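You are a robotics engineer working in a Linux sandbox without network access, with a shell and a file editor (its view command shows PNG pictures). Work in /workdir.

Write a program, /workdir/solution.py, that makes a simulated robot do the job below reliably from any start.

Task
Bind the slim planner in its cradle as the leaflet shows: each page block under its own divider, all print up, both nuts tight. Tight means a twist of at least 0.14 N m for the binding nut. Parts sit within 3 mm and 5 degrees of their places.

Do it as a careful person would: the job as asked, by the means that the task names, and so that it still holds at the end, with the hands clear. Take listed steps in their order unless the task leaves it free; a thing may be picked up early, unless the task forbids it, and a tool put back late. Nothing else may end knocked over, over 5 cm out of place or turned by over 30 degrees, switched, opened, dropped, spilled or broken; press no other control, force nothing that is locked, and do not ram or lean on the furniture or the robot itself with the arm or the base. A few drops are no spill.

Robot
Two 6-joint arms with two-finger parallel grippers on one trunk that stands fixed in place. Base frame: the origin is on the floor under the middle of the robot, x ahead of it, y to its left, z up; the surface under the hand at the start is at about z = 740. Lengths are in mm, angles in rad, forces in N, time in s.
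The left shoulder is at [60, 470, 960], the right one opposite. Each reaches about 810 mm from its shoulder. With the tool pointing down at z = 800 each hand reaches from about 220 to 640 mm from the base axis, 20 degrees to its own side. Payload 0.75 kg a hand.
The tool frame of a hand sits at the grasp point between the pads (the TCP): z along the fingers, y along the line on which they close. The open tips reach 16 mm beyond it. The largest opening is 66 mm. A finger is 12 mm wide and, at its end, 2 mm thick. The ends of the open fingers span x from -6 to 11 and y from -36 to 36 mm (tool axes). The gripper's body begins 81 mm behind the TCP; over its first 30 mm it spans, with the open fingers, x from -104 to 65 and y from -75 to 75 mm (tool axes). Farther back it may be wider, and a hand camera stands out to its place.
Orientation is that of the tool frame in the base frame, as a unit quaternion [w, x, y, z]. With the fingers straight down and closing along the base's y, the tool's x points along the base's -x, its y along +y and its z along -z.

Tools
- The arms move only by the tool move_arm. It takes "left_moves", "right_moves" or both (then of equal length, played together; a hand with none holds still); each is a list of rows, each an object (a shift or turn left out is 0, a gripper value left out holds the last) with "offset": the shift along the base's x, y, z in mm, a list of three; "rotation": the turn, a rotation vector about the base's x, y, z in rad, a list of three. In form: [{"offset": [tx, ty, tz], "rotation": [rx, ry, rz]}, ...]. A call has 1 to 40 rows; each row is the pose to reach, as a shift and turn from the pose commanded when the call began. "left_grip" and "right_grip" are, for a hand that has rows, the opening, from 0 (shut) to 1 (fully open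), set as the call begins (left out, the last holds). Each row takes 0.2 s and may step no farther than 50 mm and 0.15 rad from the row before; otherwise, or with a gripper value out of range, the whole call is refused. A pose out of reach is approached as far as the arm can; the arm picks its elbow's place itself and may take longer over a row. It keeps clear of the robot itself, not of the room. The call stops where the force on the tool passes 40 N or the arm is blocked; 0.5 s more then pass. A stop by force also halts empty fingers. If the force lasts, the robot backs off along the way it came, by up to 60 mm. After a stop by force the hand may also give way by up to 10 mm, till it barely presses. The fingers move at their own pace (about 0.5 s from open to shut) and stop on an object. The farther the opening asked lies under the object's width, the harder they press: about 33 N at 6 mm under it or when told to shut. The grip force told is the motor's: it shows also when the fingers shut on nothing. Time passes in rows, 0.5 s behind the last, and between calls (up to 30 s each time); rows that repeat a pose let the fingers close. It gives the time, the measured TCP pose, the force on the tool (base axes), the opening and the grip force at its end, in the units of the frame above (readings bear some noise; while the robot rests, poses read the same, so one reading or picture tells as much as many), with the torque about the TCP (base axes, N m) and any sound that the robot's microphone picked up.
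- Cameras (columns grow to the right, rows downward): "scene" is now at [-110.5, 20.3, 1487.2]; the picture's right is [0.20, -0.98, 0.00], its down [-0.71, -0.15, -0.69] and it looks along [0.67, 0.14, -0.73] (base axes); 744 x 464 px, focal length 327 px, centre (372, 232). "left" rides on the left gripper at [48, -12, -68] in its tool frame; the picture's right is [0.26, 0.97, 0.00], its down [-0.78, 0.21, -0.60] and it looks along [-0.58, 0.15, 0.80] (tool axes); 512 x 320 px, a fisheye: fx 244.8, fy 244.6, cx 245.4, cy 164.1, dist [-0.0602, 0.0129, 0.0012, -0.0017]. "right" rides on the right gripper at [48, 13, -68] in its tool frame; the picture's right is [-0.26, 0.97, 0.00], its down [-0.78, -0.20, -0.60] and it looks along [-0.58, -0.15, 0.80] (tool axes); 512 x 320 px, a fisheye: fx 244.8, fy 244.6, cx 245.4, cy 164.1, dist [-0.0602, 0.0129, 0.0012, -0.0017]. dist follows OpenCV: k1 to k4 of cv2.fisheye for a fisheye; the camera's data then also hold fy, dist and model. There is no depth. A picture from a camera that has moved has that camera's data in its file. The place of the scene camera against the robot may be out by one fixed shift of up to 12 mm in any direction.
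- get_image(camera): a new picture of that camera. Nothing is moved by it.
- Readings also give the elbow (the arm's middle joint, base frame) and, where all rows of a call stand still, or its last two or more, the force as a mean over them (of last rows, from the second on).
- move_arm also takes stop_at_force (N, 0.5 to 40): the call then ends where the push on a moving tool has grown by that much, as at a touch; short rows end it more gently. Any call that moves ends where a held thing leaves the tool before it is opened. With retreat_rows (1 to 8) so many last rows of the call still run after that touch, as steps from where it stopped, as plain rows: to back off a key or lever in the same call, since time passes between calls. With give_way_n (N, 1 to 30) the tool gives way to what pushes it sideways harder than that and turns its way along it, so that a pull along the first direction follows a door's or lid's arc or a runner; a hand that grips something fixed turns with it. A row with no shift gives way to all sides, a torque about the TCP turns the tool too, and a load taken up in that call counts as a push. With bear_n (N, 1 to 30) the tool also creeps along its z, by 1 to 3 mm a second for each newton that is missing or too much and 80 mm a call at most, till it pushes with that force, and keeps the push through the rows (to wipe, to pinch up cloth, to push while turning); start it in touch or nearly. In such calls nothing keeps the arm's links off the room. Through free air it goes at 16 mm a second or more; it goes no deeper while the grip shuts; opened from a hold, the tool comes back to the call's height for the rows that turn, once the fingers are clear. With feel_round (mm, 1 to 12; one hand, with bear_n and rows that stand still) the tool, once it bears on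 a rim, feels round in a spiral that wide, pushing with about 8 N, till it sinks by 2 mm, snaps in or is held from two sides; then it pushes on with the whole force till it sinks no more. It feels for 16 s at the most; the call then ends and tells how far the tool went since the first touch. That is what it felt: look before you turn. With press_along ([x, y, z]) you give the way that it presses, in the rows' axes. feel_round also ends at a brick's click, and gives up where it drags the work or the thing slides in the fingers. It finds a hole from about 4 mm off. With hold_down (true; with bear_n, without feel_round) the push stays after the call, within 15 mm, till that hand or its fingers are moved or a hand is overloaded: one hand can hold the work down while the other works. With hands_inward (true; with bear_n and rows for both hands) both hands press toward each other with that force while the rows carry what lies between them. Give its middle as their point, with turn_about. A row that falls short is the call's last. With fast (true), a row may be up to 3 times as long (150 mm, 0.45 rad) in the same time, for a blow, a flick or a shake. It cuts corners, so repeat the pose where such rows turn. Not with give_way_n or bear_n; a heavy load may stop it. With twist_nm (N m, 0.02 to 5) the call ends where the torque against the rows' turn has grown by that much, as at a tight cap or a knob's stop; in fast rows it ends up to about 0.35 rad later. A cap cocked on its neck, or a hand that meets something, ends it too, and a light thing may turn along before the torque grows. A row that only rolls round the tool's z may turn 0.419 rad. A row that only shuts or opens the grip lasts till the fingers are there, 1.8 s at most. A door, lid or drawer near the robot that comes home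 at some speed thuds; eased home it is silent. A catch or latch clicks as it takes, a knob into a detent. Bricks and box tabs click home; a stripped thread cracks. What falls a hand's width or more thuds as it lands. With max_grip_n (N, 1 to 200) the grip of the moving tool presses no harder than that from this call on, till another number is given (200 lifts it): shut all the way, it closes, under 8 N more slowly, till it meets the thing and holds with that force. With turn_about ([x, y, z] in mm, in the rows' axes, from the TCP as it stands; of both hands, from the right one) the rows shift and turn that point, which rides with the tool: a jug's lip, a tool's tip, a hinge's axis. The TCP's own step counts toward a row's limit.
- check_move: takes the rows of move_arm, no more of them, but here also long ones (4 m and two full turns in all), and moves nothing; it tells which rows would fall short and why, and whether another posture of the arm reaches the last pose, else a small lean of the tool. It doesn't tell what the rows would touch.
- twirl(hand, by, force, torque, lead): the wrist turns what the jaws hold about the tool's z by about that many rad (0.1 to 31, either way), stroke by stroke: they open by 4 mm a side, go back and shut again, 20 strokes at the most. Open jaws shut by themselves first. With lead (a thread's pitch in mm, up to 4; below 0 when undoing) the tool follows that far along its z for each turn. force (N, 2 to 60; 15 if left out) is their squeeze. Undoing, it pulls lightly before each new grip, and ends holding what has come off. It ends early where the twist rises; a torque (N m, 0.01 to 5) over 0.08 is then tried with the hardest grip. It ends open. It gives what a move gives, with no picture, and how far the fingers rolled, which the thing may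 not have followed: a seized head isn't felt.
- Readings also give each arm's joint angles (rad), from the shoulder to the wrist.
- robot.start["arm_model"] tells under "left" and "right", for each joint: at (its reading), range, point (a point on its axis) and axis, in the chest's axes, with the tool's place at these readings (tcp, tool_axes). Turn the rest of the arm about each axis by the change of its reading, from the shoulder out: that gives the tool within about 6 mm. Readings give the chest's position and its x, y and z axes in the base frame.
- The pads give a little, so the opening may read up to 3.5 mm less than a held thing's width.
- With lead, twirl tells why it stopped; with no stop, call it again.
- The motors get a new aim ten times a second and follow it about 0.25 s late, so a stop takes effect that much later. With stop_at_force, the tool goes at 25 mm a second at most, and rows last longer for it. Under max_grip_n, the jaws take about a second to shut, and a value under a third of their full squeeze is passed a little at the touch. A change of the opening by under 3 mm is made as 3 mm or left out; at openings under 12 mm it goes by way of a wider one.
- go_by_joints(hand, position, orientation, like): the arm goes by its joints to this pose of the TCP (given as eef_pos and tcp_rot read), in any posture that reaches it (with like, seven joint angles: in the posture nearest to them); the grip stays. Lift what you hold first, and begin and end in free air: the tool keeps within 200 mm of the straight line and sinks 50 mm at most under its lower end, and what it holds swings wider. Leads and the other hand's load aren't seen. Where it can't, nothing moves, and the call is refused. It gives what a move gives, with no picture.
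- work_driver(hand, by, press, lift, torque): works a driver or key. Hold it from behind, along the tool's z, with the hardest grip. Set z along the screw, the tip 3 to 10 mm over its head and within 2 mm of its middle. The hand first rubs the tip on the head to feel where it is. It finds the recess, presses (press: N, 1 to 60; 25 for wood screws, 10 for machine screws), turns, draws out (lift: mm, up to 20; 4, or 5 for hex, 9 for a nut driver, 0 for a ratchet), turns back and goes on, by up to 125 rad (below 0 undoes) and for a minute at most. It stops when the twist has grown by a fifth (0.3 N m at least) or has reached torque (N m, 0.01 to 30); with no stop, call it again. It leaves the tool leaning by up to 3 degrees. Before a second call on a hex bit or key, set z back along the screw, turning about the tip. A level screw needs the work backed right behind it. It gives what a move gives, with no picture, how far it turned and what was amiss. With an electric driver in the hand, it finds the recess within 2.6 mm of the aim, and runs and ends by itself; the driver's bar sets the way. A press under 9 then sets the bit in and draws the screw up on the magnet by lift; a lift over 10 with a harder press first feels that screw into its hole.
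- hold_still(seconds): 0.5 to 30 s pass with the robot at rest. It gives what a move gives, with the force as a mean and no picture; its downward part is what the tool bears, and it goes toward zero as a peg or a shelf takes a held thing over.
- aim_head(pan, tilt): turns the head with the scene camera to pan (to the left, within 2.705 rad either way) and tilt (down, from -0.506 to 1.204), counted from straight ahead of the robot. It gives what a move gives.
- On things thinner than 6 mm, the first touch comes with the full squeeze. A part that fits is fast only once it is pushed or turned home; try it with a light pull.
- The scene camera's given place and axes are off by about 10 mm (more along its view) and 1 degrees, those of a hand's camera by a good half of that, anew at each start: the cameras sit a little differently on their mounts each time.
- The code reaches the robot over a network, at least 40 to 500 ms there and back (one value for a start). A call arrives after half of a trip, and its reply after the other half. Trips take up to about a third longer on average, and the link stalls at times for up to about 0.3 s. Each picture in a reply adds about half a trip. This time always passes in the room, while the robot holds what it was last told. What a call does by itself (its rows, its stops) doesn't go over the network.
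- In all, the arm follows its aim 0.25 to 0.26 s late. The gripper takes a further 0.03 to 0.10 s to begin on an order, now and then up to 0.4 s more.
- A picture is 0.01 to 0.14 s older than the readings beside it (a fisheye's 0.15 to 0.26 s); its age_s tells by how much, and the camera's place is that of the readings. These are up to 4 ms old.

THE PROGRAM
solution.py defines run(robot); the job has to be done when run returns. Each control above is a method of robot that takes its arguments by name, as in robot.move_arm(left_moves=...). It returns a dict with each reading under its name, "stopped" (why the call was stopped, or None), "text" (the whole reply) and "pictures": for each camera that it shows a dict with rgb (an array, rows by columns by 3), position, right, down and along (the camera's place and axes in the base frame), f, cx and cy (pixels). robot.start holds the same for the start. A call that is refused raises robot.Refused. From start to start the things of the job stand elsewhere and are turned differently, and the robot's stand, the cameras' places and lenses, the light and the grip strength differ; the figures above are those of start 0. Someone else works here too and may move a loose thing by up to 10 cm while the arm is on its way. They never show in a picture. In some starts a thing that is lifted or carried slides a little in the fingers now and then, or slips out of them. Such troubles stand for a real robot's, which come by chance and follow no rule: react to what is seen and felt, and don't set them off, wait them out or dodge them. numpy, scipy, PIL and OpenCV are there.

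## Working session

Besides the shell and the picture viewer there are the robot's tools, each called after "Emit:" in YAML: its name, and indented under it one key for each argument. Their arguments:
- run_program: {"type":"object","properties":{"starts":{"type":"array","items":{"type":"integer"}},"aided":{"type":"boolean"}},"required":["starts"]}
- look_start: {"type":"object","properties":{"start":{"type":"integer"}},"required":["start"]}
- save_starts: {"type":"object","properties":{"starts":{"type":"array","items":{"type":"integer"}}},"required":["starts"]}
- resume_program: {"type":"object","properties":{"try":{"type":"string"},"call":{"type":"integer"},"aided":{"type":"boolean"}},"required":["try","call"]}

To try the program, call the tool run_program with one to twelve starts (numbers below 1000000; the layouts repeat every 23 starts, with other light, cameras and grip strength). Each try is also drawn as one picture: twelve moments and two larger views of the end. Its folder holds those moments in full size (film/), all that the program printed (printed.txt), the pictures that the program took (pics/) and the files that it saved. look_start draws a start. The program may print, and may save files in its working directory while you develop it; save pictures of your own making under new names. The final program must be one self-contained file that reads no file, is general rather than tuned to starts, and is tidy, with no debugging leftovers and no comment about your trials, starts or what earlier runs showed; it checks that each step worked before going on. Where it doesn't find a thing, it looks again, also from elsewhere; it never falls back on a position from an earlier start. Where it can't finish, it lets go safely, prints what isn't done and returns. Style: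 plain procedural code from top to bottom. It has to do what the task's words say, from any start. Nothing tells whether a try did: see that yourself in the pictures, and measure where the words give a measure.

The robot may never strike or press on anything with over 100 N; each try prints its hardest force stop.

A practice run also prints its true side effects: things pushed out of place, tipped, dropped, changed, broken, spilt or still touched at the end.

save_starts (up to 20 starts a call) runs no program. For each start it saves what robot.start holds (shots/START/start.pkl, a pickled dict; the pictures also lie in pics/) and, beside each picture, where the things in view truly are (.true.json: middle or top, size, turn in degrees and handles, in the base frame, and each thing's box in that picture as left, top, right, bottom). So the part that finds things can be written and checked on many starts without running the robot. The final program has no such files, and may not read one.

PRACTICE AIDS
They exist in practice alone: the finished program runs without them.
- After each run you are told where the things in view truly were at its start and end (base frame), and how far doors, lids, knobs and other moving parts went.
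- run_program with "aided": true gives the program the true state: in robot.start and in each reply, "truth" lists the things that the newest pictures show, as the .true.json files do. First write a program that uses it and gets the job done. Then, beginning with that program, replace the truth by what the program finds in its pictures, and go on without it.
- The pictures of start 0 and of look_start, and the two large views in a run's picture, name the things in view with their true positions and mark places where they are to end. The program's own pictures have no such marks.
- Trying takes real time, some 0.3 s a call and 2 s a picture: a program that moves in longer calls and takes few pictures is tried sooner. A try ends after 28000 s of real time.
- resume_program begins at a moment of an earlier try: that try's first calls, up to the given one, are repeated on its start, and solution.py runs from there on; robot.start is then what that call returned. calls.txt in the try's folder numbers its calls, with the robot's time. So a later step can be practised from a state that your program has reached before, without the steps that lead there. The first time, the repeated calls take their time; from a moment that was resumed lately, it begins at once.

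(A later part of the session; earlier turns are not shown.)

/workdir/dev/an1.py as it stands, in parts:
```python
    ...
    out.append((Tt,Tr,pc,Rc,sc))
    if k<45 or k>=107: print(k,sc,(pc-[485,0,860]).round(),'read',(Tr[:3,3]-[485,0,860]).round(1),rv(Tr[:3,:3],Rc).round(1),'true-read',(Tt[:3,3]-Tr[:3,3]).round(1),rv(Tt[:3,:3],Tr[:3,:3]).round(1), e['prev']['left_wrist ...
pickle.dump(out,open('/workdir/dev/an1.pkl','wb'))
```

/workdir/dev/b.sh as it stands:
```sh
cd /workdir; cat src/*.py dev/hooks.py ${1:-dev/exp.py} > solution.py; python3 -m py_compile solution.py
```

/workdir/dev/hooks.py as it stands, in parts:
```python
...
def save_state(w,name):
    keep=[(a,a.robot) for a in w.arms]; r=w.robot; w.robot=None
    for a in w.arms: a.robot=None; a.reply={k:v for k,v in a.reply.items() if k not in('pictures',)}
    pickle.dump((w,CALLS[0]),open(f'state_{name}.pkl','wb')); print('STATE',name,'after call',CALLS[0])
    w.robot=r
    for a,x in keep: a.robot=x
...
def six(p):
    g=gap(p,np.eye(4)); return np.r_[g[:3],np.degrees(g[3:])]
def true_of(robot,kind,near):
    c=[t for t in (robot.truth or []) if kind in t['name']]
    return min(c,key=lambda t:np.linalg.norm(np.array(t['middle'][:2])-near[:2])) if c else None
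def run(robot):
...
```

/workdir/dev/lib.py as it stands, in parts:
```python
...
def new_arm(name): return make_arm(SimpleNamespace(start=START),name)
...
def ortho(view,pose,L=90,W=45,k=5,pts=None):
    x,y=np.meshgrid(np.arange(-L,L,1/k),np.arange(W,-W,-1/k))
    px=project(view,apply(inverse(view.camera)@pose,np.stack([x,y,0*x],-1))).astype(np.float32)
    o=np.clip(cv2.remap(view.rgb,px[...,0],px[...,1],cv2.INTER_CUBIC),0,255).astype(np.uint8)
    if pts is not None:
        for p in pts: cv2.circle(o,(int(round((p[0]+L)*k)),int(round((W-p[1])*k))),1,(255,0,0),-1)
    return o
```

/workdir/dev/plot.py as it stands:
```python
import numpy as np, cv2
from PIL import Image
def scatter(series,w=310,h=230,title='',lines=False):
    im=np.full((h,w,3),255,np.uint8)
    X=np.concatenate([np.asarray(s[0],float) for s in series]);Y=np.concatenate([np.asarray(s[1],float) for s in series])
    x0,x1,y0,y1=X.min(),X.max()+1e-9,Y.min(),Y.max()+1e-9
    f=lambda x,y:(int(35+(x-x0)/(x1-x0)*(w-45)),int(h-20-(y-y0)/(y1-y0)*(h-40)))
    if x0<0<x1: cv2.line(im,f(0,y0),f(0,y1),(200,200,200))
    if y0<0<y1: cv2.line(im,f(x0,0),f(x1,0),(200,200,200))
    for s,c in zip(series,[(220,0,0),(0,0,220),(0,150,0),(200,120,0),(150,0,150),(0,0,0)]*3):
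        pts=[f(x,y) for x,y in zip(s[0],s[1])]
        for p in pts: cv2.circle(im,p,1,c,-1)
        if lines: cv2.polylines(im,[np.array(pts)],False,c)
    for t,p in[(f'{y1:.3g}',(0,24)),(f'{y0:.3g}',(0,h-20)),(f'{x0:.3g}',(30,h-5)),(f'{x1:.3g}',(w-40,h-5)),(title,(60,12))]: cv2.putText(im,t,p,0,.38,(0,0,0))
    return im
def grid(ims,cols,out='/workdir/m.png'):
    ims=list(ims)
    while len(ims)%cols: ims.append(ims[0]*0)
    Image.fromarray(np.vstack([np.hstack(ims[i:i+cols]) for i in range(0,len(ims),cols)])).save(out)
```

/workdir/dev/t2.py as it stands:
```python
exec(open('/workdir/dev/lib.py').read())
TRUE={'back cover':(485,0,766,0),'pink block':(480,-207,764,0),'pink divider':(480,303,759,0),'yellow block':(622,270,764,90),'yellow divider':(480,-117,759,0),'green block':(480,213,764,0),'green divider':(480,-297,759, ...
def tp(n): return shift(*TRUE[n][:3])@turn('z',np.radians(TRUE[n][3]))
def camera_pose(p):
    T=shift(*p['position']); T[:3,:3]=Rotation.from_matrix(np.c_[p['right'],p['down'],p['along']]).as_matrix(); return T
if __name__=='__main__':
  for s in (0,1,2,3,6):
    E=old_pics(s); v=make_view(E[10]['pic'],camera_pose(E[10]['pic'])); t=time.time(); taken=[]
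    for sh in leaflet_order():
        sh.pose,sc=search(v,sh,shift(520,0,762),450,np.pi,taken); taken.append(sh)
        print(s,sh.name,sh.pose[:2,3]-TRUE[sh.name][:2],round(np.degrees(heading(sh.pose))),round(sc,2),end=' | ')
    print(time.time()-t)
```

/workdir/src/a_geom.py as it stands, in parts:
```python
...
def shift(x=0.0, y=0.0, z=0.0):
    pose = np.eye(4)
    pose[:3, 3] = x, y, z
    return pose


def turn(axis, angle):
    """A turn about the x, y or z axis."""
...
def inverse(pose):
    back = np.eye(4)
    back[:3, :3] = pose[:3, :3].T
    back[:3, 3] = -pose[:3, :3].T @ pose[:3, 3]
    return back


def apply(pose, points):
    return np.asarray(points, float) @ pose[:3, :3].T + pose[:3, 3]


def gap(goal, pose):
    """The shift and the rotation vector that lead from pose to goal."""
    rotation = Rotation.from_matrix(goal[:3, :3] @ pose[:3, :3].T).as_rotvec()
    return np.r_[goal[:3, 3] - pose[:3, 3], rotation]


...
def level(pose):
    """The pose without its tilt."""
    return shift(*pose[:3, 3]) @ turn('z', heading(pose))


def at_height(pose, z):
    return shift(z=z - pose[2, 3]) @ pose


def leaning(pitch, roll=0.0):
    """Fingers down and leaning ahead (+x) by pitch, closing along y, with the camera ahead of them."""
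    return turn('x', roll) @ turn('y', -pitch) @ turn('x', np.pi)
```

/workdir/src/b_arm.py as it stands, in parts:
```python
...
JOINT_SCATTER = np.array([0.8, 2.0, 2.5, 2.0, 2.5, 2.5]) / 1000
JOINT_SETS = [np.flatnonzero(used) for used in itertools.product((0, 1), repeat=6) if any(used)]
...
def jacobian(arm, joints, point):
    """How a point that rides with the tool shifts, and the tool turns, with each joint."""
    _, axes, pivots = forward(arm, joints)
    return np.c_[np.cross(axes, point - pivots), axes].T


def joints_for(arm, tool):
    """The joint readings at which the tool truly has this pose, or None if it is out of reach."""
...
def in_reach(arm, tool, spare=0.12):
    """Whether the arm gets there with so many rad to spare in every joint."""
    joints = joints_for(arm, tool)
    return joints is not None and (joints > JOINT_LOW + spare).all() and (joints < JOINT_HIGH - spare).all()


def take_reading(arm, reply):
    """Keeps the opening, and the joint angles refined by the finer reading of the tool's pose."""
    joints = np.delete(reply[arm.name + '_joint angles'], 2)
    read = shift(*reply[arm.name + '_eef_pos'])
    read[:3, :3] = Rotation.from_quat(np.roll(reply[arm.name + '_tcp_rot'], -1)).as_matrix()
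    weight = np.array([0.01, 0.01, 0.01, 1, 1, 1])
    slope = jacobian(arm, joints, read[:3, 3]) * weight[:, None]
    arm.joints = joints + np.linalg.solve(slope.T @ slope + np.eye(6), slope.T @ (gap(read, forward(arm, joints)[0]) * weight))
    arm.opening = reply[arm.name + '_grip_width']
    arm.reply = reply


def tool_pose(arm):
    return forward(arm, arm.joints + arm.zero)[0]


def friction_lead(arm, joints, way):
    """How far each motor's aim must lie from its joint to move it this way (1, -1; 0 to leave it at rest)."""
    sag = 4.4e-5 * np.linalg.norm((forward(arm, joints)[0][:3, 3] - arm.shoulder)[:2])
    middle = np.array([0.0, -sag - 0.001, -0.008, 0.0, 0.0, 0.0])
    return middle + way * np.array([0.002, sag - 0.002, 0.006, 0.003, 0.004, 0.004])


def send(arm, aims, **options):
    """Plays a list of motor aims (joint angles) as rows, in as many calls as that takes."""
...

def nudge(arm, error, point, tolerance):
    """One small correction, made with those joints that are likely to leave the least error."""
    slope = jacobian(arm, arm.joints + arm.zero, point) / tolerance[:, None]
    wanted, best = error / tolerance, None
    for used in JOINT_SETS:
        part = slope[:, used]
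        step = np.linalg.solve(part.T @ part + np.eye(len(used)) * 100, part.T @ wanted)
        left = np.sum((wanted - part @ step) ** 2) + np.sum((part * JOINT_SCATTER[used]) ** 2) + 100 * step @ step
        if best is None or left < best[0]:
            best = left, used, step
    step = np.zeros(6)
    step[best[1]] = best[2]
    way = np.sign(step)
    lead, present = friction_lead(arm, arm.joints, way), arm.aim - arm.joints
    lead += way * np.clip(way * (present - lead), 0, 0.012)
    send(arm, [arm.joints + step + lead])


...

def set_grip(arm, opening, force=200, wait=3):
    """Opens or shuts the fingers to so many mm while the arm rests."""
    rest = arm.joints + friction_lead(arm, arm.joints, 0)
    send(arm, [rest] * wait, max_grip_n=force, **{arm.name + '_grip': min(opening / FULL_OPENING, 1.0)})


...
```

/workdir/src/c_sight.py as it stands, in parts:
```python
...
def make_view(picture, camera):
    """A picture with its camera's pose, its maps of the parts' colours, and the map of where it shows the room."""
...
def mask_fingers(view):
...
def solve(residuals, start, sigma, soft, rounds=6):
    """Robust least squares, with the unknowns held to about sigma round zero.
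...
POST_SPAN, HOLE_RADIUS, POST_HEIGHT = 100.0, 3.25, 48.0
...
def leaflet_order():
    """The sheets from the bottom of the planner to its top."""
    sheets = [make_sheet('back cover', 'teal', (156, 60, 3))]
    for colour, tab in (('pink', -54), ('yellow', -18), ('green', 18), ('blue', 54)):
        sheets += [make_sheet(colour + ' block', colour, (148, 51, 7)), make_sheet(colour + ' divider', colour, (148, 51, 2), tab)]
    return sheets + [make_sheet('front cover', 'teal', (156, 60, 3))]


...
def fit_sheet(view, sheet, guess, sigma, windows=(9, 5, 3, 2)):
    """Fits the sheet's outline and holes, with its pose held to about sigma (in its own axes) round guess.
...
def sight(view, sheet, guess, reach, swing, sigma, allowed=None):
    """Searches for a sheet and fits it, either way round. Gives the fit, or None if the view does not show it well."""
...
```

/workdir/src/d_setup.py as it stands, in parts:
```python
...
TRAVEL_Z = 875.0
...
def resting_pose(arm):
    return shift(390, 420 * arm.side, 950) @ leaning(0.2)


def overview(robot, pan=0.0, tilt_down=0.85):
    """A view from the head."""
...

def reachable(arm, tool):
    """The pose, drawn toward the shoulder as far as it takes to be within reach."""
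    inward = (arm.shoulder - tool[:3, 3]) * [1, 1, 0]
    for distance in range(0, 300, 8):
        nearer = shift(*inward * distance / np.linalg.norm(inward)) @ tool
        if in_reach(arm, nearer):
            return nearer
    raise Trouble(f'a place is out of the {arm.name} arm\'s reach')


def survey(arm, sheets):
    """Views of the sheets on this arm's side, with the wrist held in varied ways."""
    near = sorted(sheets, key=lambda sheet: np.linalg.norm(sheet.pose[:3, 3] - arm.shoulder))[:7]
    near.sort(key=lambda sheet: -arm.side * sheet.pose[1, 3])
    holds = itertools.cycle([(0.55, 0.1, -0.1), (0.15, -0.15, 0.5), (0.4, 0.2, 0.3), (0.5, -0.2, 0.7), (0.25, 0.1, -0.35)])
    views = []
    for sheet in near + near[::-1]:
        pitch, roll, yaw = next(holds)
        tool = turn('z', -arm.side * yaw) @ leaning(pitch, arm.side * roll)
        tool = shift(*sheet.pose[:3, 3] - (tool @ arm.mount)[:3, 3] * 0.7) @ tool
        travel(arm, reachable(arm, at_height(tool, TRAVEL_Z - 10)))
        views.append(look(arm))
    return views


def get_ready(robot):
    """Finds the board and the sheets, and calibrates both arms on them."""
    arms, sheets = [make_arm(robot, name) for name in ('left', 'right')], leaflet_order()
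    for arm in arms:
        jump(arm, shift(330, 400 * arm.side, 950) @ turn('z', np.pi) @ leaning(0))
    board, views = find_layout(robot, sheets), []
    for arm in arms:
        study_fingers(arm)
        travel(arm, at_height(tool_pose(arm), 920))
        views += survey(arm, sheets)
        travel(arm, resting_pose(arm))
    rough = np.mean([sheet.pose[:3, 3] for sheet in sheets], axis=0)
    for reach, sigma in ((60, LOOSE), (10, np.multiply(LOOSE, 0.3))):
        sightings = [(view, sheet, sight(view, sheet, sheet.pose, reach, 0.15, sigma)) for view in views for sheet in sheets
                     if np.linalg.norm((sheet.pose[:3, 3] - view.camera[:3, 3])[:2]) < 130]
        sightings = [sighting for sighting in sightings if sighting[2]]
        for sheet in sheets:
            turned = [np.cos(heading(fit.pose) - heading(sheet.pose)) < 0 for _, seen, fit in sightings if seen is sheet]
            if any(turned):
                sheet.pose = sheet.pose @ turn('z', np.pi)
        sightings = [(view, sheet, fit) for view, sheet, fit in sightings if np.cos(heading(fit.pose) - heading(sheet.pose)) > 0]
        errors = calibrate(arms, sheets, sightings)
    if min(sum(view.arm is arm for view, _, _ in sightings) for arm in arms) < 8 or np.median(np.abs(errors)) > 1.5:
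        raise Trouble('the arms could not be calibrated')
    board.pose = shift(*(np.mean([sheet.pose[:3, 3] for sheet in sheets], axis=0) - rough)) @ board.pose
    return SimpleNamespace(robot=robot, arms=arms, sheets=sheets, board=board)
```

```bash
cd /workdir && python3 - <<'EOF'
s=open('/workdir/src/d_setup.py').read()
a=s.index("def reachable"); b=s.index("def get_ready")
s=s[:a]+'''def reachable(arm, tool):
    """The pose, drawn toward the shoulder as far as it takes to be within reach, or None."""
    inward = (arm.shoulder - tool[:3, 3]) * [1, 1, 0]
    poses = (shift(*inward * distance / np.linalg.norm(inward)) @ tool for distance in range(0, 200, 8))
    return next((pose for pose in poses if in_reach(arm, pose)), None)


def bearing(arm, pose):
    """The direction from the shoulder to a pose."""
    return np.arctan2(*(pose[:3, 3] - arm.shoulder)[1::-1])


def survey(arm, sheets):
    """Views of the sheets on this arm's side, with the wrist held in varied ways."""
    near = sorted(sheets, key=lambda sheet: np.linalg.norm(sheet.pose[:3, 3] - arm.shoulder))[:7]
    near.sort(key=lambda sheet: -arm.side * sheet.pose[1, 3])
    holds = itertools.cycle([(0.55, 0.1, 0.6), (0.15, -0.15, 0.5), (0.4, 0.2, 1.0), (0.55, -0.2, 0.5), (0.25, 0.1, 1.2)])
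    views = []
    for sheet, (pitch, roll, yaw) in zip(near + near[::-1], holds):
        tool = turn('z', bearing(arm, sheet.pose) + arm.side * yaw) @ leaning(pitch, arm.side * roll)
        tool = reachable(arm, at_height(shift(*sheet.pose[:3, 3] - (tool @ arm.mount)[:3, 3] * 0.7) @ tool, TRAVEL_Z - 10))
        if tool is not None:
            travel(arm, tool)
            views.append(look(arm))
    return views


'''+s[b:]
open('/workdir/src/d_setup.py','w').write(s)
EOF
cat > dev/t5.py <<'EOF'
exec(open('/workdir/dev/t2.py').read().split("if __name__")[0])
sheets=leaflet_order()
for sh in sheets: sh.pose=tp(sh.name)
def travel(arm,t): print(arm.name,t[:3,3],joints_for(arm,t))
def look(a): return 0
for n in('left','right'):
    a=new_arm(n); print(len(survey(a,sheets)), joints_for(a,resting_pose(a)))
EOF
python3 dev/t5.py; sed -i "s/t\['middle'\]/t['centre']/" dev/hooks.py
```

```text
left [476.95 299.46 865.  ] [ 0.58  0.32  1.94 -0.76  0.69 -1.81]
left [598.88 249.84 865.  ] [ 0.37  0.77  1.06  0.06  1.11 -2.62]
left [467.64 210.15 865.  ] [ 0.75  0.57  1.46 -0.48  1.18 -1.78]
left [472.54 104.13 865.  ] [ 0.78  0.49  1.66 -0.35  0.45 -2.22]
left [529.41 122.88 865.  ] [ 0.73  1.03  0.56 -0.27  1.59 -1.83]
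left [480.7   -1.83 865.  ] [ 0.97  0.88  0.93 -0.51  1.03 -2.23]
left [405.45 -53.58 865.  ] [ 0.97  1.02  0.57  0.06  1.35 -2.62]
left [398.89 -16.36 865.  ] [ 1.11  1.04  0.57 -0.44  1.54 -2.01]
left [474.89 -17.59 865.  ] [ 0.91  0.77  1.15 -0.23  0.67 -2.37]
left [529.41 122.88 865.  ] [ 0.73  1.03  0.56 -0.27  1.59 -1.83]
left [476.01 120.56 865.  ] [ 0.85  0.57  1.51 -0.63  0.81 -2.02]
left [453.23 198.03 865.  ] [ 0.58  0.42  1.67  0.07  0.85 -2.64]
left [610.49 264.67 865.  ] [ 0.5   1.    0.65 -0.45  1.51 -1.99]
left [478.69 282.75 865.  ] [ 0.49  0.25  2.07 -0.56  0.31 -1.98]
14 [ 0.17 -0.13  2.11 -0.04  0.96 -2.95]
right [ 476.91 -293.49  865.  ] [ 0.59  0.33  1.93 -0.75  0.69 -1.82]
right [ 453.08 -192.31  865.  ] [ 0.59  0.43  1.65  0.07  0.85 -2.64]
right [ 467.36 -116.03  865.  ] [ 0.88  0.76  1.11 -0.46  1.32 -1.88]
right [619.91 -90.36 865.  ] [ 0.64  0.93  0.84 -0.19  0.81 -2.42]
right [435.76 -26.3  865.  ] [ 0.96  1.01  0.6  -0.27  1.57 -1.83]
right [526.83  -7.94 865.  ] [ 0.91  1.02  0.65 -0.47  1.14 -2.31]
right [401.36  52.53 865.  ] [ 0.97  0.99  0.62  0.06  1.32 -2.62]
right [394.82  15.39 865.  ] [ 1.11  1.02  0.62 -0.45  1.52 -2.  ]
right [546.02  29.38 865.  ] [ 0.84  1.06  0.59 -0.17  0.94 -2.46]
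right [435.76 -26.3  865.  ] [ 0.96  1.01  0.6  -0.27  1.57 -1.83]
right [ 614.62 -111.43  865.  ] [ 0.7   1.05  0.6  -0.47  1.16 -2.32]
right [ 451.3  -106.19  865.  ] [ 0.73  0.59  1.37  0.06  0.97 -2.63]
right [ 467.61 -204.28  865.  ] [ 0.75  0.58  1.44 -0.48  1.19 -1.79]
right [ 478.44 -276.77  865.  ] [ 0.5   0.26  2.06 -0.56  0.31 -1.99]
14 [ 0.17 -0.13  2.11 -0.04  0.96 -2.95]
```

```bash
cd /workdir && python3 - <<'EOF'
s=open('/workdir/src/d_setup.py').read()
s=s.replace("return shift(390, 420 * arm.side, 950) @ leaning(0.2)","return shift(390, 420 * arm.side, 950) @ turn('z', 0.4 * arm.side) @ leaning(0.2)")
open('/workdir/src/d_setup.py','w').write(s)
s=open('/workdir/src/b_arm.py').read()
a=s.index("def nudge"); b=s.index("def set_grip")
s=s[:a]+'''def nudge(arm, error, point, weight):
    """One small correction, made with those joints that are likely to leave the least weighted error."""
    slope, wanted, best = weight @ jacobian(arm, arm.joints + arm.zero, point), weight @ error, None
    for used in JOINT_SETS:
        part = slope[:, used]
        step = np.linalg.solve(part.T @ part + np.eye(len(used)) * 100, part.T @ wanted)
        left = np.sum((wanted - part @ step) ** 2) + np.sum((part * JOINT_SCATTER[used]) ** 2) + 100 * step @ step
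        if best is None or left < best[0]:
            best = left, used, step
    step = np.zeros(6)
    step[best[1]] = best[2]
    move_joints(arm, step)


def move_joints(arm, step, **options):
    """Moves some joints a little while the others stay at rest."""
    way = np.sign(step)
    lead, present = friction_lead(arm, arm.joints, way), arm.aim - arm.joints
    lead += way * np.clip(way * (present - lead), 0, 0.012)
    send(arm, [arm.joints + step + lead], **options)


def settle(arm, goal, tolerance, held=np.eye(4), tries=10, on_arc=False):
    """Corrects until what is held at this place in the tool lies within tolerance (across, height, tilt, heading) of goal.

    With on_arc, it may stand higher or lower along the arc on which the shoulder alone moves it."""
    weight = np.diag(1 / np.array(tolerance)[[0, 0, 1, 2, 2, 3]])
    if on_arc:
        arc = jacobian(arm, arm.joints + arm.zero, goal[:3, 3])[:3, 1]
        weight[:2, 2] = -arc[:2] / arc[2] / tolerance[0]
    for attempt in range(tries + 1):
        now = tool_pose(arm) @ held
        error = gap(goal, now)
        if np.hypot(*(weight @ error)[:2]) < 1 and np.abs(weight @ error).max() < 1:
            return True
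        if attempt < tries:
            nudge(arm, error, now[:3, 3], weight)
    return False


'''+s[b:]
open('/workdir/src/b_arm.py','w').write(s)
EOF
cat > dev/exp.py <<'EOF'
TIP=np.array([0.,0,16])
def grasp_in(x,depth,pitch=.52,roll=0): return shift(x,0,-depth)@leaning(pitch,roll)@shift(*-TIP)
def rep(arm,tag): r=arm.reply; n=arm.name; print('  ',tag,CALLS[0],'open',r[n+'_grip_width'],'F',r[n+'_grasp_force'],np.array(r[n+'_wrist_force']),r['stopped'])
def pick(w,arm,sh,x,force):
    g=grasp_in(x,sh.thickness+(1 if sh.thickness>5 else 4))
    travel(arm,at_height(sh.pose@g,TRAVEL_Z)); travel(arm,shift(z=45)@sh.pose@g)
    TAG[0]='before '+sh.name; v=look(arm); f=sight(v,sh,sh.pose,20,.1,[5,5,1,.003,.003,.1]); print('seen',six(f.pose),six(sh.pose),f.share,f.holes)
    sh.pose=level(f.pose); G=sh.pose@g
    travel(arm,shift(z=14)@G); settle(arm,shift(z=14)@G,(1.2,4,.02,.02)); travel(arm,G); ok=settle(arm,G,(1.2,1.2,.012,.015)); print('at grasp',ok,gap(G,tool_pose(arm)))
    TAG[0]='at grasp'; v=look(arm); f=fit_sheet(v,sh,sh.pose,[3,3,3,.02,.02,.03]); print('seen',six(f.pose),f.share,f.holes)
    set_grip(arm,0,force,6); rep(arm,'shut'); exp=inverse(tool_pose(arm))@sh.pose
    travel(arm,shift(z=35)@tool_pose(arm)); rep(arm,'lifted')
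    return inhand(arm,sh,exp)
def inhand(arm,sh,exp,tag='in hand'):
    TAG[0]=tag; v=look(arm); f=fit_sheet(v,sh,tool_pose(arm)@exp,[3,3,3,.05,.05,.05]); held=inverse(tool_pose(arm))@f.pose
    print(tag,six(inverse(exp)@held),f.share,f.holes,'world',six(f.pose)); return held
def thread(w,arm,sh,held,top):
    back=w.sheets[0]; seat=back.pose@shift(*back.holes[0]-sh.holes[0])
    holes=shift(0,sh.holes[0,1],-sh.thickness); H=held@holes; goal=seat@holes@shift(z=sh.thickness+POST_HEIGHT)
    travel(arm,at_height(tool_pose(arm),TRAVEL_Z)); travel(arm,shift(z=25)@goal@inverse(H))
    held=inhand(arm,sh,held,'over posts'); H=held@holes
    arc=jacobian(arm,arm.joints+arm.zero,goal[:3,3])[:3,1]; pre=shift(*arc/arc[2]*6)@goal
    travel(arm,pre@inverse(H)); ok=settle(arm,pre,(.45,2.5,.015,.007),H,20,True); print('pre',ok,six(inverse(goal)@tool_pose(arm)@H))
    for k in range(4):
        dz=(tool_pose(arm)@H)[2,3]-goal[2,3]
        if dz<-2: break
        move_joints(arm,np.array([0,(dz+4)/-arc[2],0,0,0,0])); print('down',six(inverse(goal)@tool_pose(arm)@H)); rep(arm,'')
    h2=inhand(arm,sh,held,'on posts')
    tipz=apply(tool_pose(arm),TIP)[2]; d=tipz-(back.pose[2,3]+top+2.5)
    n=int(d/12)+1
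    for k in range(n):
        dz=(tool_pose(arm)@H)[2,3]-goal[2,3]-(apply(tool_pose(arm),TIP)[2]-(back.pose[2,3]+top+2.5))/(n-k)
        travel(arm,shift(z=dz)@goal@inverse(H),step=4); print('lower',six(inverse(goal)@tool_pose(arm)@H)); rep(arm,'')
    inhand(arm,sh,held,'lowered')
    set_grip(arm,66); TAG[0]='released'; look(arm); travel(arm,shift(z=50)@tool_pose(arm)); TAG[0]='above'; v=look(arm)
    f=fit_sheet(v,sh,seat@shift(z=top+sh.thickness),[3,3,10,.05,.05,.05]); print('placed',six(inverse(seat)@f.pose),'want z',top+sh.thickness,f.share)
    travel(arm,at_height(tool_pose(arm),TRAVEL_Z+20))
def main(robot):
    t=time.time(); w=get_ready(robot); print('ready',time.time()-t)
    for s in w.sheets: print(s.name,six(s.pose))
    print('board',six(w.board.pose),w.board.length,w.board.width)
    for a in w.arms: print(a.zero*1000)
    save_state(w,'ready')
    L,R=w.arms
    held=pick(w,R,w.sheets[1],-2,12); thread(w,R,w.sheets[1],held,0); travel(R,resting_pose(R))
    held=pick(w,L,w.sheets[2],-2,8); thread(w,L,w.sheets[2],held,7); travel(L,resting_pose(L))
    overview(robot)
EOF
sh dev/b.sh
```

```text
(no output)
```

Emit:
run_program:
  starts: [0]
  aided: true

```text
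start 0: the program ran to its end; ended at 191 s after 140 calls; force stops 0; side effects: none; picture: runs/012_start0/film.png
truly, at the start (base frame, mm): page block middle [480.0, -207.0, 760.0], turned -90.0 degrees; tab divider middle [480.0, 299.0, 758.0], turned -90.0 degrees; page block middle [622.0, 270.0, 760.0], turned 0.0 degrees; tab divider middle [480.0, -121.0, 758.0], turned -90.0 degrees; page block middle [480.0, 213.0, 760.0], turned -90.0 degrees; tab divider middle [480.0, -301.0, 758.0], turned -90.0 degrees; page block middle [622.0, 80.0, 760.0], turned 0.0 degrees; tab divider middle [480.0, 119.0, 758.0], turned -90.0 degrees; planner front cover middle [625.0, -110.0, 758.0], turned 0.0 degrees; binding nut middle [674.0, -305.0, 754.0], turned 144.0 degrees; binding nut middle [579.0, -237.0, 754.0], turned -172.0 degrees; planner back cover middle [485.0, 0.0, 788.0], turned -90.0 degrees; binding board middle [525.0, 0.0, 753.0], turned -90.0 degrees
truly, at the end (base frame, mm): page block middle [486.0, 3.0, 769.0], turned -90.0 degrees; tab divider middle [486.0, -1.0, 774.0], turned -90.0 degrees; page block middle [622.0, 270.0, 760.0], turned 0.0 degrees; tab divider middle [480.0, -121.0, 758.0], turned -90.0 degrees; page block middle [480.0, 213.0, 760.0], turned -90.0 degrees; tab divider middle [480.0, -301.0, 758.0], turned -90.0 degrees; page block middle [622.0, 80.0, 760.0], turned 0.0 degrees; tab divider middle [480.0, 119.0, 758.0], turned -90.0 degrees; planner front cover middle [625.0, -110.0, 758.0], turned 0.0 degrees; binding nut middle [674.0, -305.0, 754.0], turned 144.0 degrees; binding nut middle [579.0, -237.0, 754.0], turned -172.0 degrees; caddy middle [335.0, -730.0, 757.0], turned -90.0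 degrees; burnisher middle [185.0, -690.0, 752.0], turned -86.0 degrees
 [-1.01 -1.17 -6.76 -0.25  0.76 -0.34]
    98 open 50.4 F 10.2 [-2.  -3.3  0.3] None
on posts [ 0.27 -0.09  0.26  0.59  0.06 -0.01] 0.7582417582417582 [np.float64(1.0), np.float64(0.0)] world [477.89   3.61 814.85   0.34   0.82  -0.11]
lower [  0.39  -1.15 -19.79  -0.16   0.11  -0.26]
    100 open 50.4 F 10.0 [2.4 3.4 1.8] None
lower [ -0.68  -1.57 -31.83  -0.28   0.32  -0.48]
    101 open 50.4 F 9.5 [-2.5 -5.4  1.9] None
lower [ -0.83  -1.52 -41.9   -0.21   0.3   -0.48]
    102 open 50.4 F 9.6 [-2.2 -2.9  1.1] None
lower [  0.43  -0.95 -44.61  -0.2   -0.07  -0.19]
    103 open 50.4 F 10.1 [-1.5 -1.3  3.4] None
lowered [ 1.63 -0.39  0.51  1.44  1.73  0.49] 0.7471264367816092 [np.float64(0.5), np.float64(0.0)] world [480.64   3.54 777.25   1.23   1.66   0.56]
placed [ 0.96  0.09  5.83 -0.18  0.29 -0.36] want z 7 0.8843537414965986
seen [472.16 305.13 759.91   0.02  -0.14   0.42] [472.49 305.56 758.52   0.     0.     0.39] 0.9863945578231292 [np.float64(1.0), np.float64(0.8571428571428571)]
at grasp True [ 0.43 -0.2  -0.91  0.   -0.   -0.01]
seen [472.38 305.05 760.14   0.35  -0.55   0.37] 1.0 [np.float64(1.0), np.float64(0.42857142857142855)]
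   shut 118 open 50.6 F 6.3 [ 0.8  0.1 -0.5] None
   lifted 119 open 50.6 F 6.6 [ 0.5  0.2 -2.9] None
in hand [ 0.07  0.02  0.64  0.25 -1.03  0.02] 1.0 [np.float64(1.0), np.float64(0.35714285714285715)] world [473.21 304.27 794.92   0.27  -0.97   0.12]
over posts [-0.02  0.04 -0.1  -0.25 -0.15  0.06] 0.9550561797752809 [np.float64(0.7142857142857143), np.float64(0.35714285714285715)] world [477.51   6.59 839.93  -0.36   0.19   0.27]
pre True [ 0.64 -1.37  4.79 -0.12  0.37  0.18]
down [-0.05 -0.2  -0.88  0.34  0.68  0.15]
    126 open 50.6 F 6.0 [ 0.3 -1.2  4.3] None
down [-1.27  1.51 -8.12  0.97  1.15  0.16]
    127 open 50.6 F 6.6 [-6.8  9.8  2.2] None
on posts [ 0.27  0.08  0.9   0.16 -1.88 -0.1 ] 0.8795180722891566 [np.float64(0.35714285714285715), np.float64(0.0)] world [477.74   6.39 808.77   1.14  -0.73   0.3 ]
lower [  0.03  -0.65 -15.35  -0.07   0.15   0.02]
    129 open 50.6 F 5.8 [ 1.9 -2.3  1.5] None
lower [ -0.09  -0.18 -27.04  -0.01   0.18   0.03]
    130 open 50.6 F 6.3 [-1.3  0.7  1.5] None
lower [  0.29  -0.12 -35.43  -0.16   0.07   0.23]
    131 open 50.6 F 6.8 [ 0.7 -0.9  1.1] None
lowered [-2.2   0.23  0.44 -0.48 -1.8   0.15] 0.7142857142857143 [np.float64(0.0), np.float64(0.0)] world [476.79   4.95 781.35  -0.63  -1.73   0.63]
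placed [ 2.4   0.19 15.25  0.71 -1.78  0.24] want z 9 0.7659574468085106
```

```bash
cd /workdir && head -32 runs/012_start0/printed.txt; cat >> dev/lib.py <<'EOF'
def load_views(run):
    out=[]
    for e in pickle.load(open(f'/workdir/runs/{run}/log.pkl','rb')):
        if e['kind']=='view':
            arm=new_arm(e['arm']); arm.zero,arm.mount,arm.joints,arm.opening=e['zero'],e['mount'],e['joints'],e['opening']
            v=make_view(e['pic'],tool_pose(arm)@arm.mount); v.arm,v.joints,v.opening,v.tag,v.call=arm,e['joints'],e['opening'],e['tag'],e['call']; mask_fingers(v); out.append(v)
    return out
def lab(im,t):
    im=np.ascontiguousarray(im); cv2.putText(im,t,(4,14),0,.5,(255,255,0)); return im
EOF
cat > dev/show.py <<'EOF'
exec(open('/workdir/dev/lib.py').read())
# usage: show.py run first last cols scale [tag filter]
run,a,b,cols,k=sys.argv[1],int(sys.argv[2]),int(sys.argv[3]),int(sys.argv[4]),float(sys.argv[5])
L=[e for e in pickle.load(open(f'/workdir/runs/{run}/log.pkl','rb')) if e['kind']=='view' and a<=e['call']<=b and (len(sys.argv)<7 or any(t in e['tag'] for t in sys.argv[6:]))]
print(len(L))
grid([lab(cv2.resize(e['pic']['rgb'][::-1,::-1],None,fx=k,fy=k,interpolation=cv2.INTER_AREA if k<1 else cv2.INTER_CUBIC),f"{e['call']} {e['tag']}") for e in L[:30]],cols)
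EOF
python3 dev/show.py 012_start0 78 200 4 0.75
```

```text
ready 112.36377596855164
back cover [478.65   1.35 766.29   0.     0.     0.26]
pink block [ 474.34 -205.14  763.37    0.      0.      0.21]
pink divider [472.49 305.56 758.52   0.     0.     0.39]
yellow block [613.57 272.16 764.18   0.     0.    90.32]
yellow divider [ 474.01 -114.9   758.23    0.      0.      0.2 ]
green block [472.8  215.37 763.89   0.     0.     0.2 ]
green divider [ 474.43 -295.68  757.81    0.      0.     -0.1 ]
blue block [614.63  81.91 763.65   0.     0.    90.1 ]
blue divider [473.15 125.25 758.29   0.     0.     0.28]
front cover [ 618.58 -108.14  759.2     0.      0.     90.16]
board [524.76  -0.73 748.34   0.     0.    90.25] 764.5300903320312 307.8032531738281
[ -8.07  -2.7    2.89  18.09  43.56 -18.55]
[ 6.4  -7.7  12.45  0.4   8.07 18.34]
STATE ready after call 80
seen [ 474.14 -206.26  764.06    0.02   -0.02   -0.04] [ 474.34 -205.14  763.37    0.      0.      0.21] 1.0 [np.float64(1.0), np.float64(1.0)]
at grasp True [ 0.67  0.2   1.02  0.   -0.   -0.  ]
seen [ 474.11 -206.23  763.92   -0.04   -0.18    0.12] 1.0 [np.float64(1.0), np.float64(0.35714285714285715)]
   shut 89 open 50.4 F 9.6 [-0.7 -1.1 -0.5] None
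   lifted 90 open 50.4 F 10.3 [ 0.   0.6 -4.3] None
in hand [-0.47 -0.34 -0.74  3.75 -1.83 -0.6 ] 0.7608695652173914 [np.float64(1.0), np.float64(0.07142857142857142)] world [ 474.23 -205.82  798.18    3.71   -1.86   -0.46]
over posts [-0.02 -0.07 -0.04  0.2  -0.15 -0.02] 0.6956521739130435 [np.float64(0.9285714285714286), np.float64(0.07142857142857142)] world [477.93   3.79 841.67   0.18   0.28   0.28]
pre True [ 0.81  1.76  8.29  0.85  0.02 -0.28]
down [-1.01 -1.17 -6.76 -0.25  0.76 -0.34]
    98 open 50.4 F 10.2 [-2.  -3.3  0.3] None
on posts [ 0.27 -0.09  0.26  0.59  0.06 -0.01] 0.7582417582417582 [np.float64(1.0), np.float64(0.0)] world [477.89   3.61 814.85   0.34   0.82  -0.11]
lower [  0.39  -1.15 -19.79  -0.16   0.11  -0.26]
    100 open 50.4 F 10.0 [2.4 3.4 1.8] None
lower [ -0.68  -1.57 -31.83  -0.28   0.32  -0.48]
    101 open 50.4 F 9.5 [-2.5 -5.4  1.9] None
lower [ -0.83  -1.52 -41.9   -0.21   0.3   -0.48]
    102 open 50.4 F 9.6 [-2.2 -2.9  1.1] None
17
```

View /workdir/m.png

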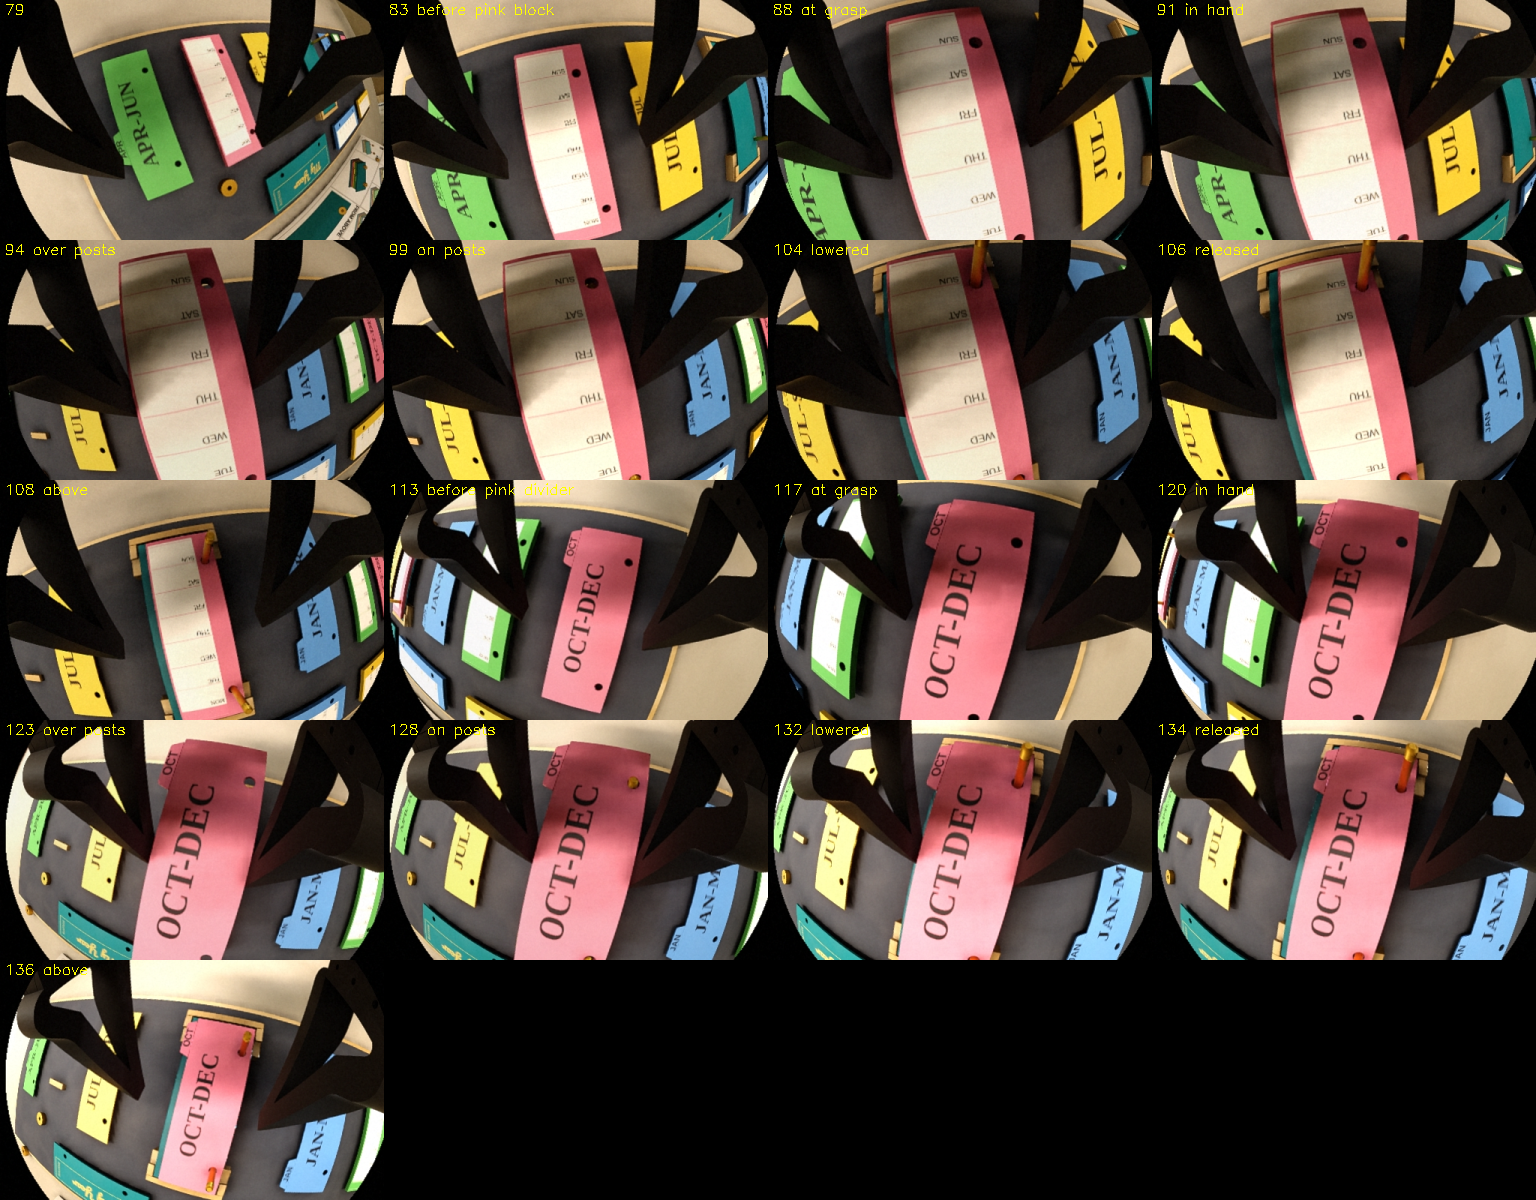

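```bash
cd /workdir && cat > dev/t6.py <<'EOF'
exec(open('/workdir/dev/lib.py').read())
V={v.call:v for v in load_views('012_start0')}
w,_=pickle.load(open('/workdir/runs/012_start0/state_ready.pkl','rb'))
def six(p):
    g=gap(p,np.eye(4)); return np.r_[g[:3],np.degrees(g[3:])]
ims=[]
for c0,cs,sh in((88,(88,91,94),w.sheets[1]),(117,(117,120,123),w.sheets[2])):
    f=fit_sheet(V[c0],sh,sh.pose,[3,3,3,.02,.02,.03]); held=inverse(tool_pose(V[c0].arm))@f.pose
    for c in cs:
        v=V[c]; g=tool_pose(v.arm)@held
        for sig,win in(([3,3,3,.05,.05,.05],(9,5,3,2)),([3,1,2,.01,.05,.01],(5,3,2))):
            f=fit_sheet(v,sh,g,sig,win); print(c,six(inverse(g)@f.pose),f.share,f.holes,f.bias)
        ims.append(ortho(v,f.pose,k=4,pts=sh.points))
grid(ims,2)
EOF
python3 dev/t6.py
```

```text
88 [-0.  0.  0. -0. -0. -0.] 1.0 [np.float64(1.0), np.float64(0.35714285714285715)] 0.04647342263824467
88 [-0.  0.  0. -0. -0. -0.] 1.0 [np.float64(1.0), np.float64(0.35714285714285715)] 0.04649762717966245
91 [-0.57 -0.38 -0.89  3.79 -1.68 -0.66] 0.7608695652173914 [np.float64(1.0), np.float64(0.07142857142857142)] -0.15473933587891603
91 [-0.88 -0.03 -0.6   1.02 -1.69 -0.67] 0.7052631578947368 [np.float64(0.9285714285714286), np.float64(0.35714285714285715)] -0.1543122586633267
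94 [-0.64 -0.41 -0.96  3.82 -1.85 -0.69] 0.6881720430107527 [np.float64(0.9285714285714286), np.float64(0.07142857142857142)] -0.19509517840304422
94 [-0.86 -0.07 -0.49  0.78 -1.68 -0.69] 0.631578947368421 [np.float64(0.8571428571428571), np.float64(0.35714285714285715)] -0.24054127167204092
117 [-0.01 -0.    0.    0.03 -0.01 -0.  ] 1.0 [np.float64(1.0), np.float64(0.42857142857142855)] 0.3774549070832544
117 [-0.01 -0.    0.    0.02 -0.01 -0.  ] 1.0 [np.float64(1.0), np.float64(0.42857142857142855)] 0.37616680427507665
120 [-0.33  0.4   0.96 -0.08 -0.57  0.01] 1.0 [np.float64(1.0), np.float64(0.35714285714285715)] 0.2615251422490804
120 [-0.33  0.4   0.95 -0.06 -0.57  0.  ] 1.0 [np.float64(1.0), np.float64(0.35714285714285715)] 0.2675241820768434
123 [-0.34  0.45  0.86 -0.34 -0.72  0.06] 0.9550561797752809 [np.float64(0.7142857142857143), np.float64(0.35714285714285715)] 0.34848219698980815
123 [-0.37  0.43  0.83 -0.2  -0.74  0.06] 0.9662921348314607 [np.float64(0.7857142857142857), np.float64(0.35714285714285715)] 0.3710099322830908
```

View /workdir/m.png

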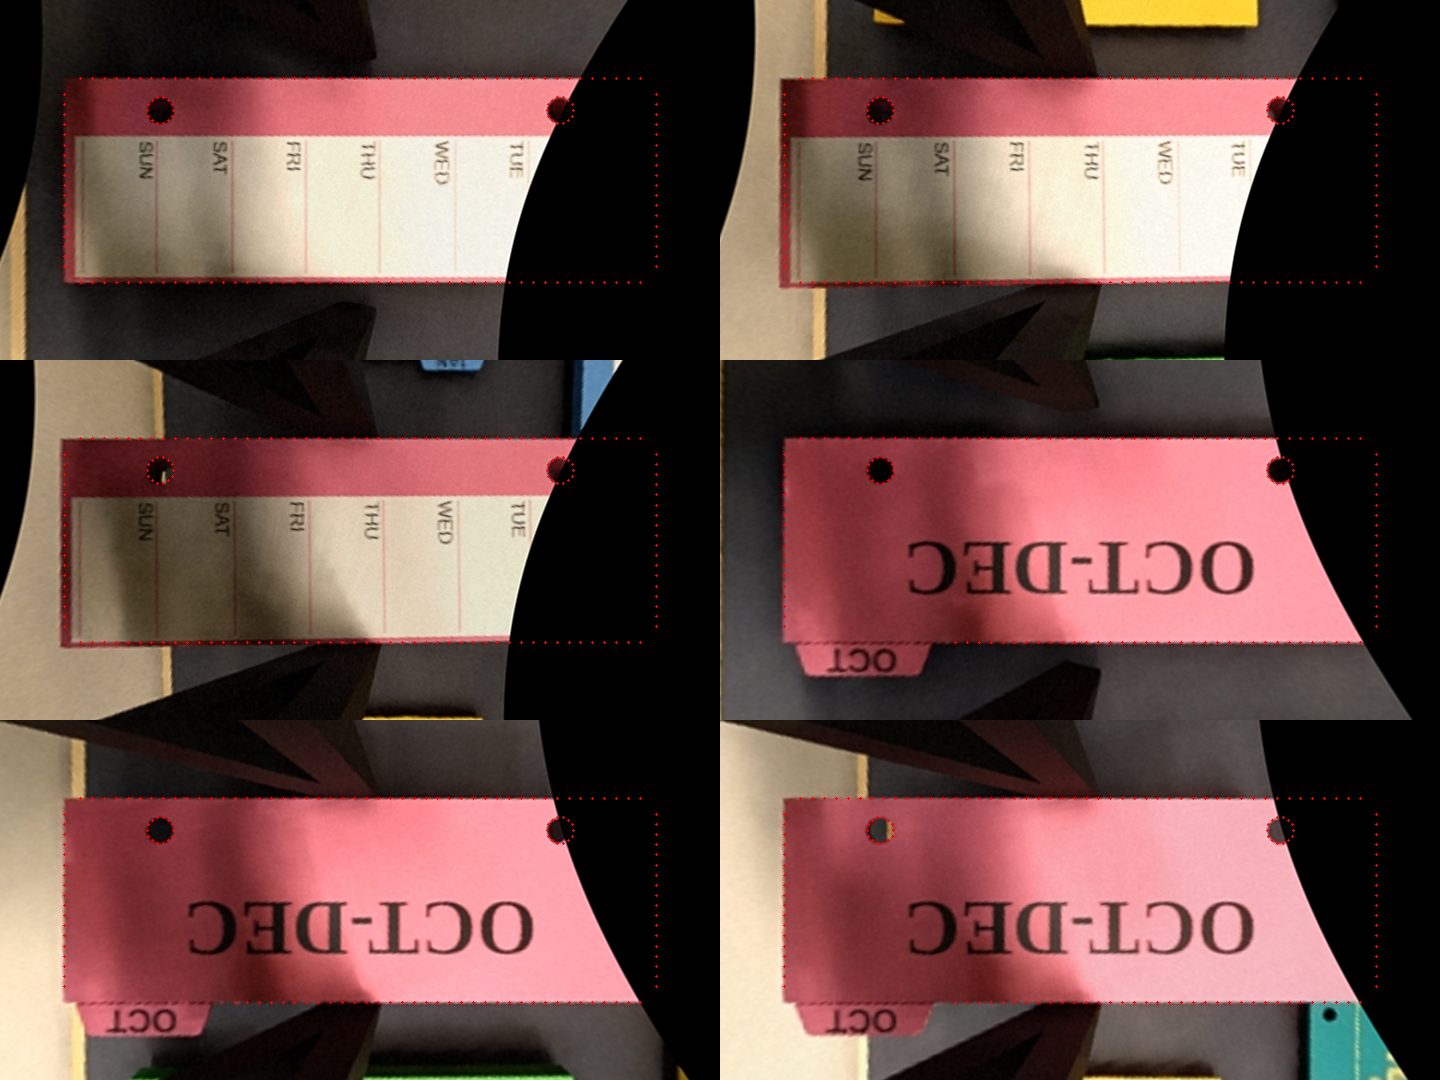

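```bash
cd /workdir && cat > dev/t7.py <<'EOF'
exec(open('/workdir/dev/lib.py').read())
V={v.call:v for v in load_views('012_start0')}
w,_=pickle.load(open('/workdir/runs/012_start0/state_ready.pkl','rb'))
S=[e for e in pickle.load(open('/workdir/runs/012_start0/log.pkl','rb')) if e['kind']=='scene'][-1]['pic']['rgb']
ims=[ortho(V[c],at_height(w.sheets[1].pose,757),k=4,pts=w.sheets[1].points) for c in (108,123,136)]
ims.append(cv2.resize(S[180:280,220:520],(720,360),interpolation=cv2.INTER_CUBIC))
grid(ims,2)
EOF
python3 dev/t7.py
```

```text
(no output)
```

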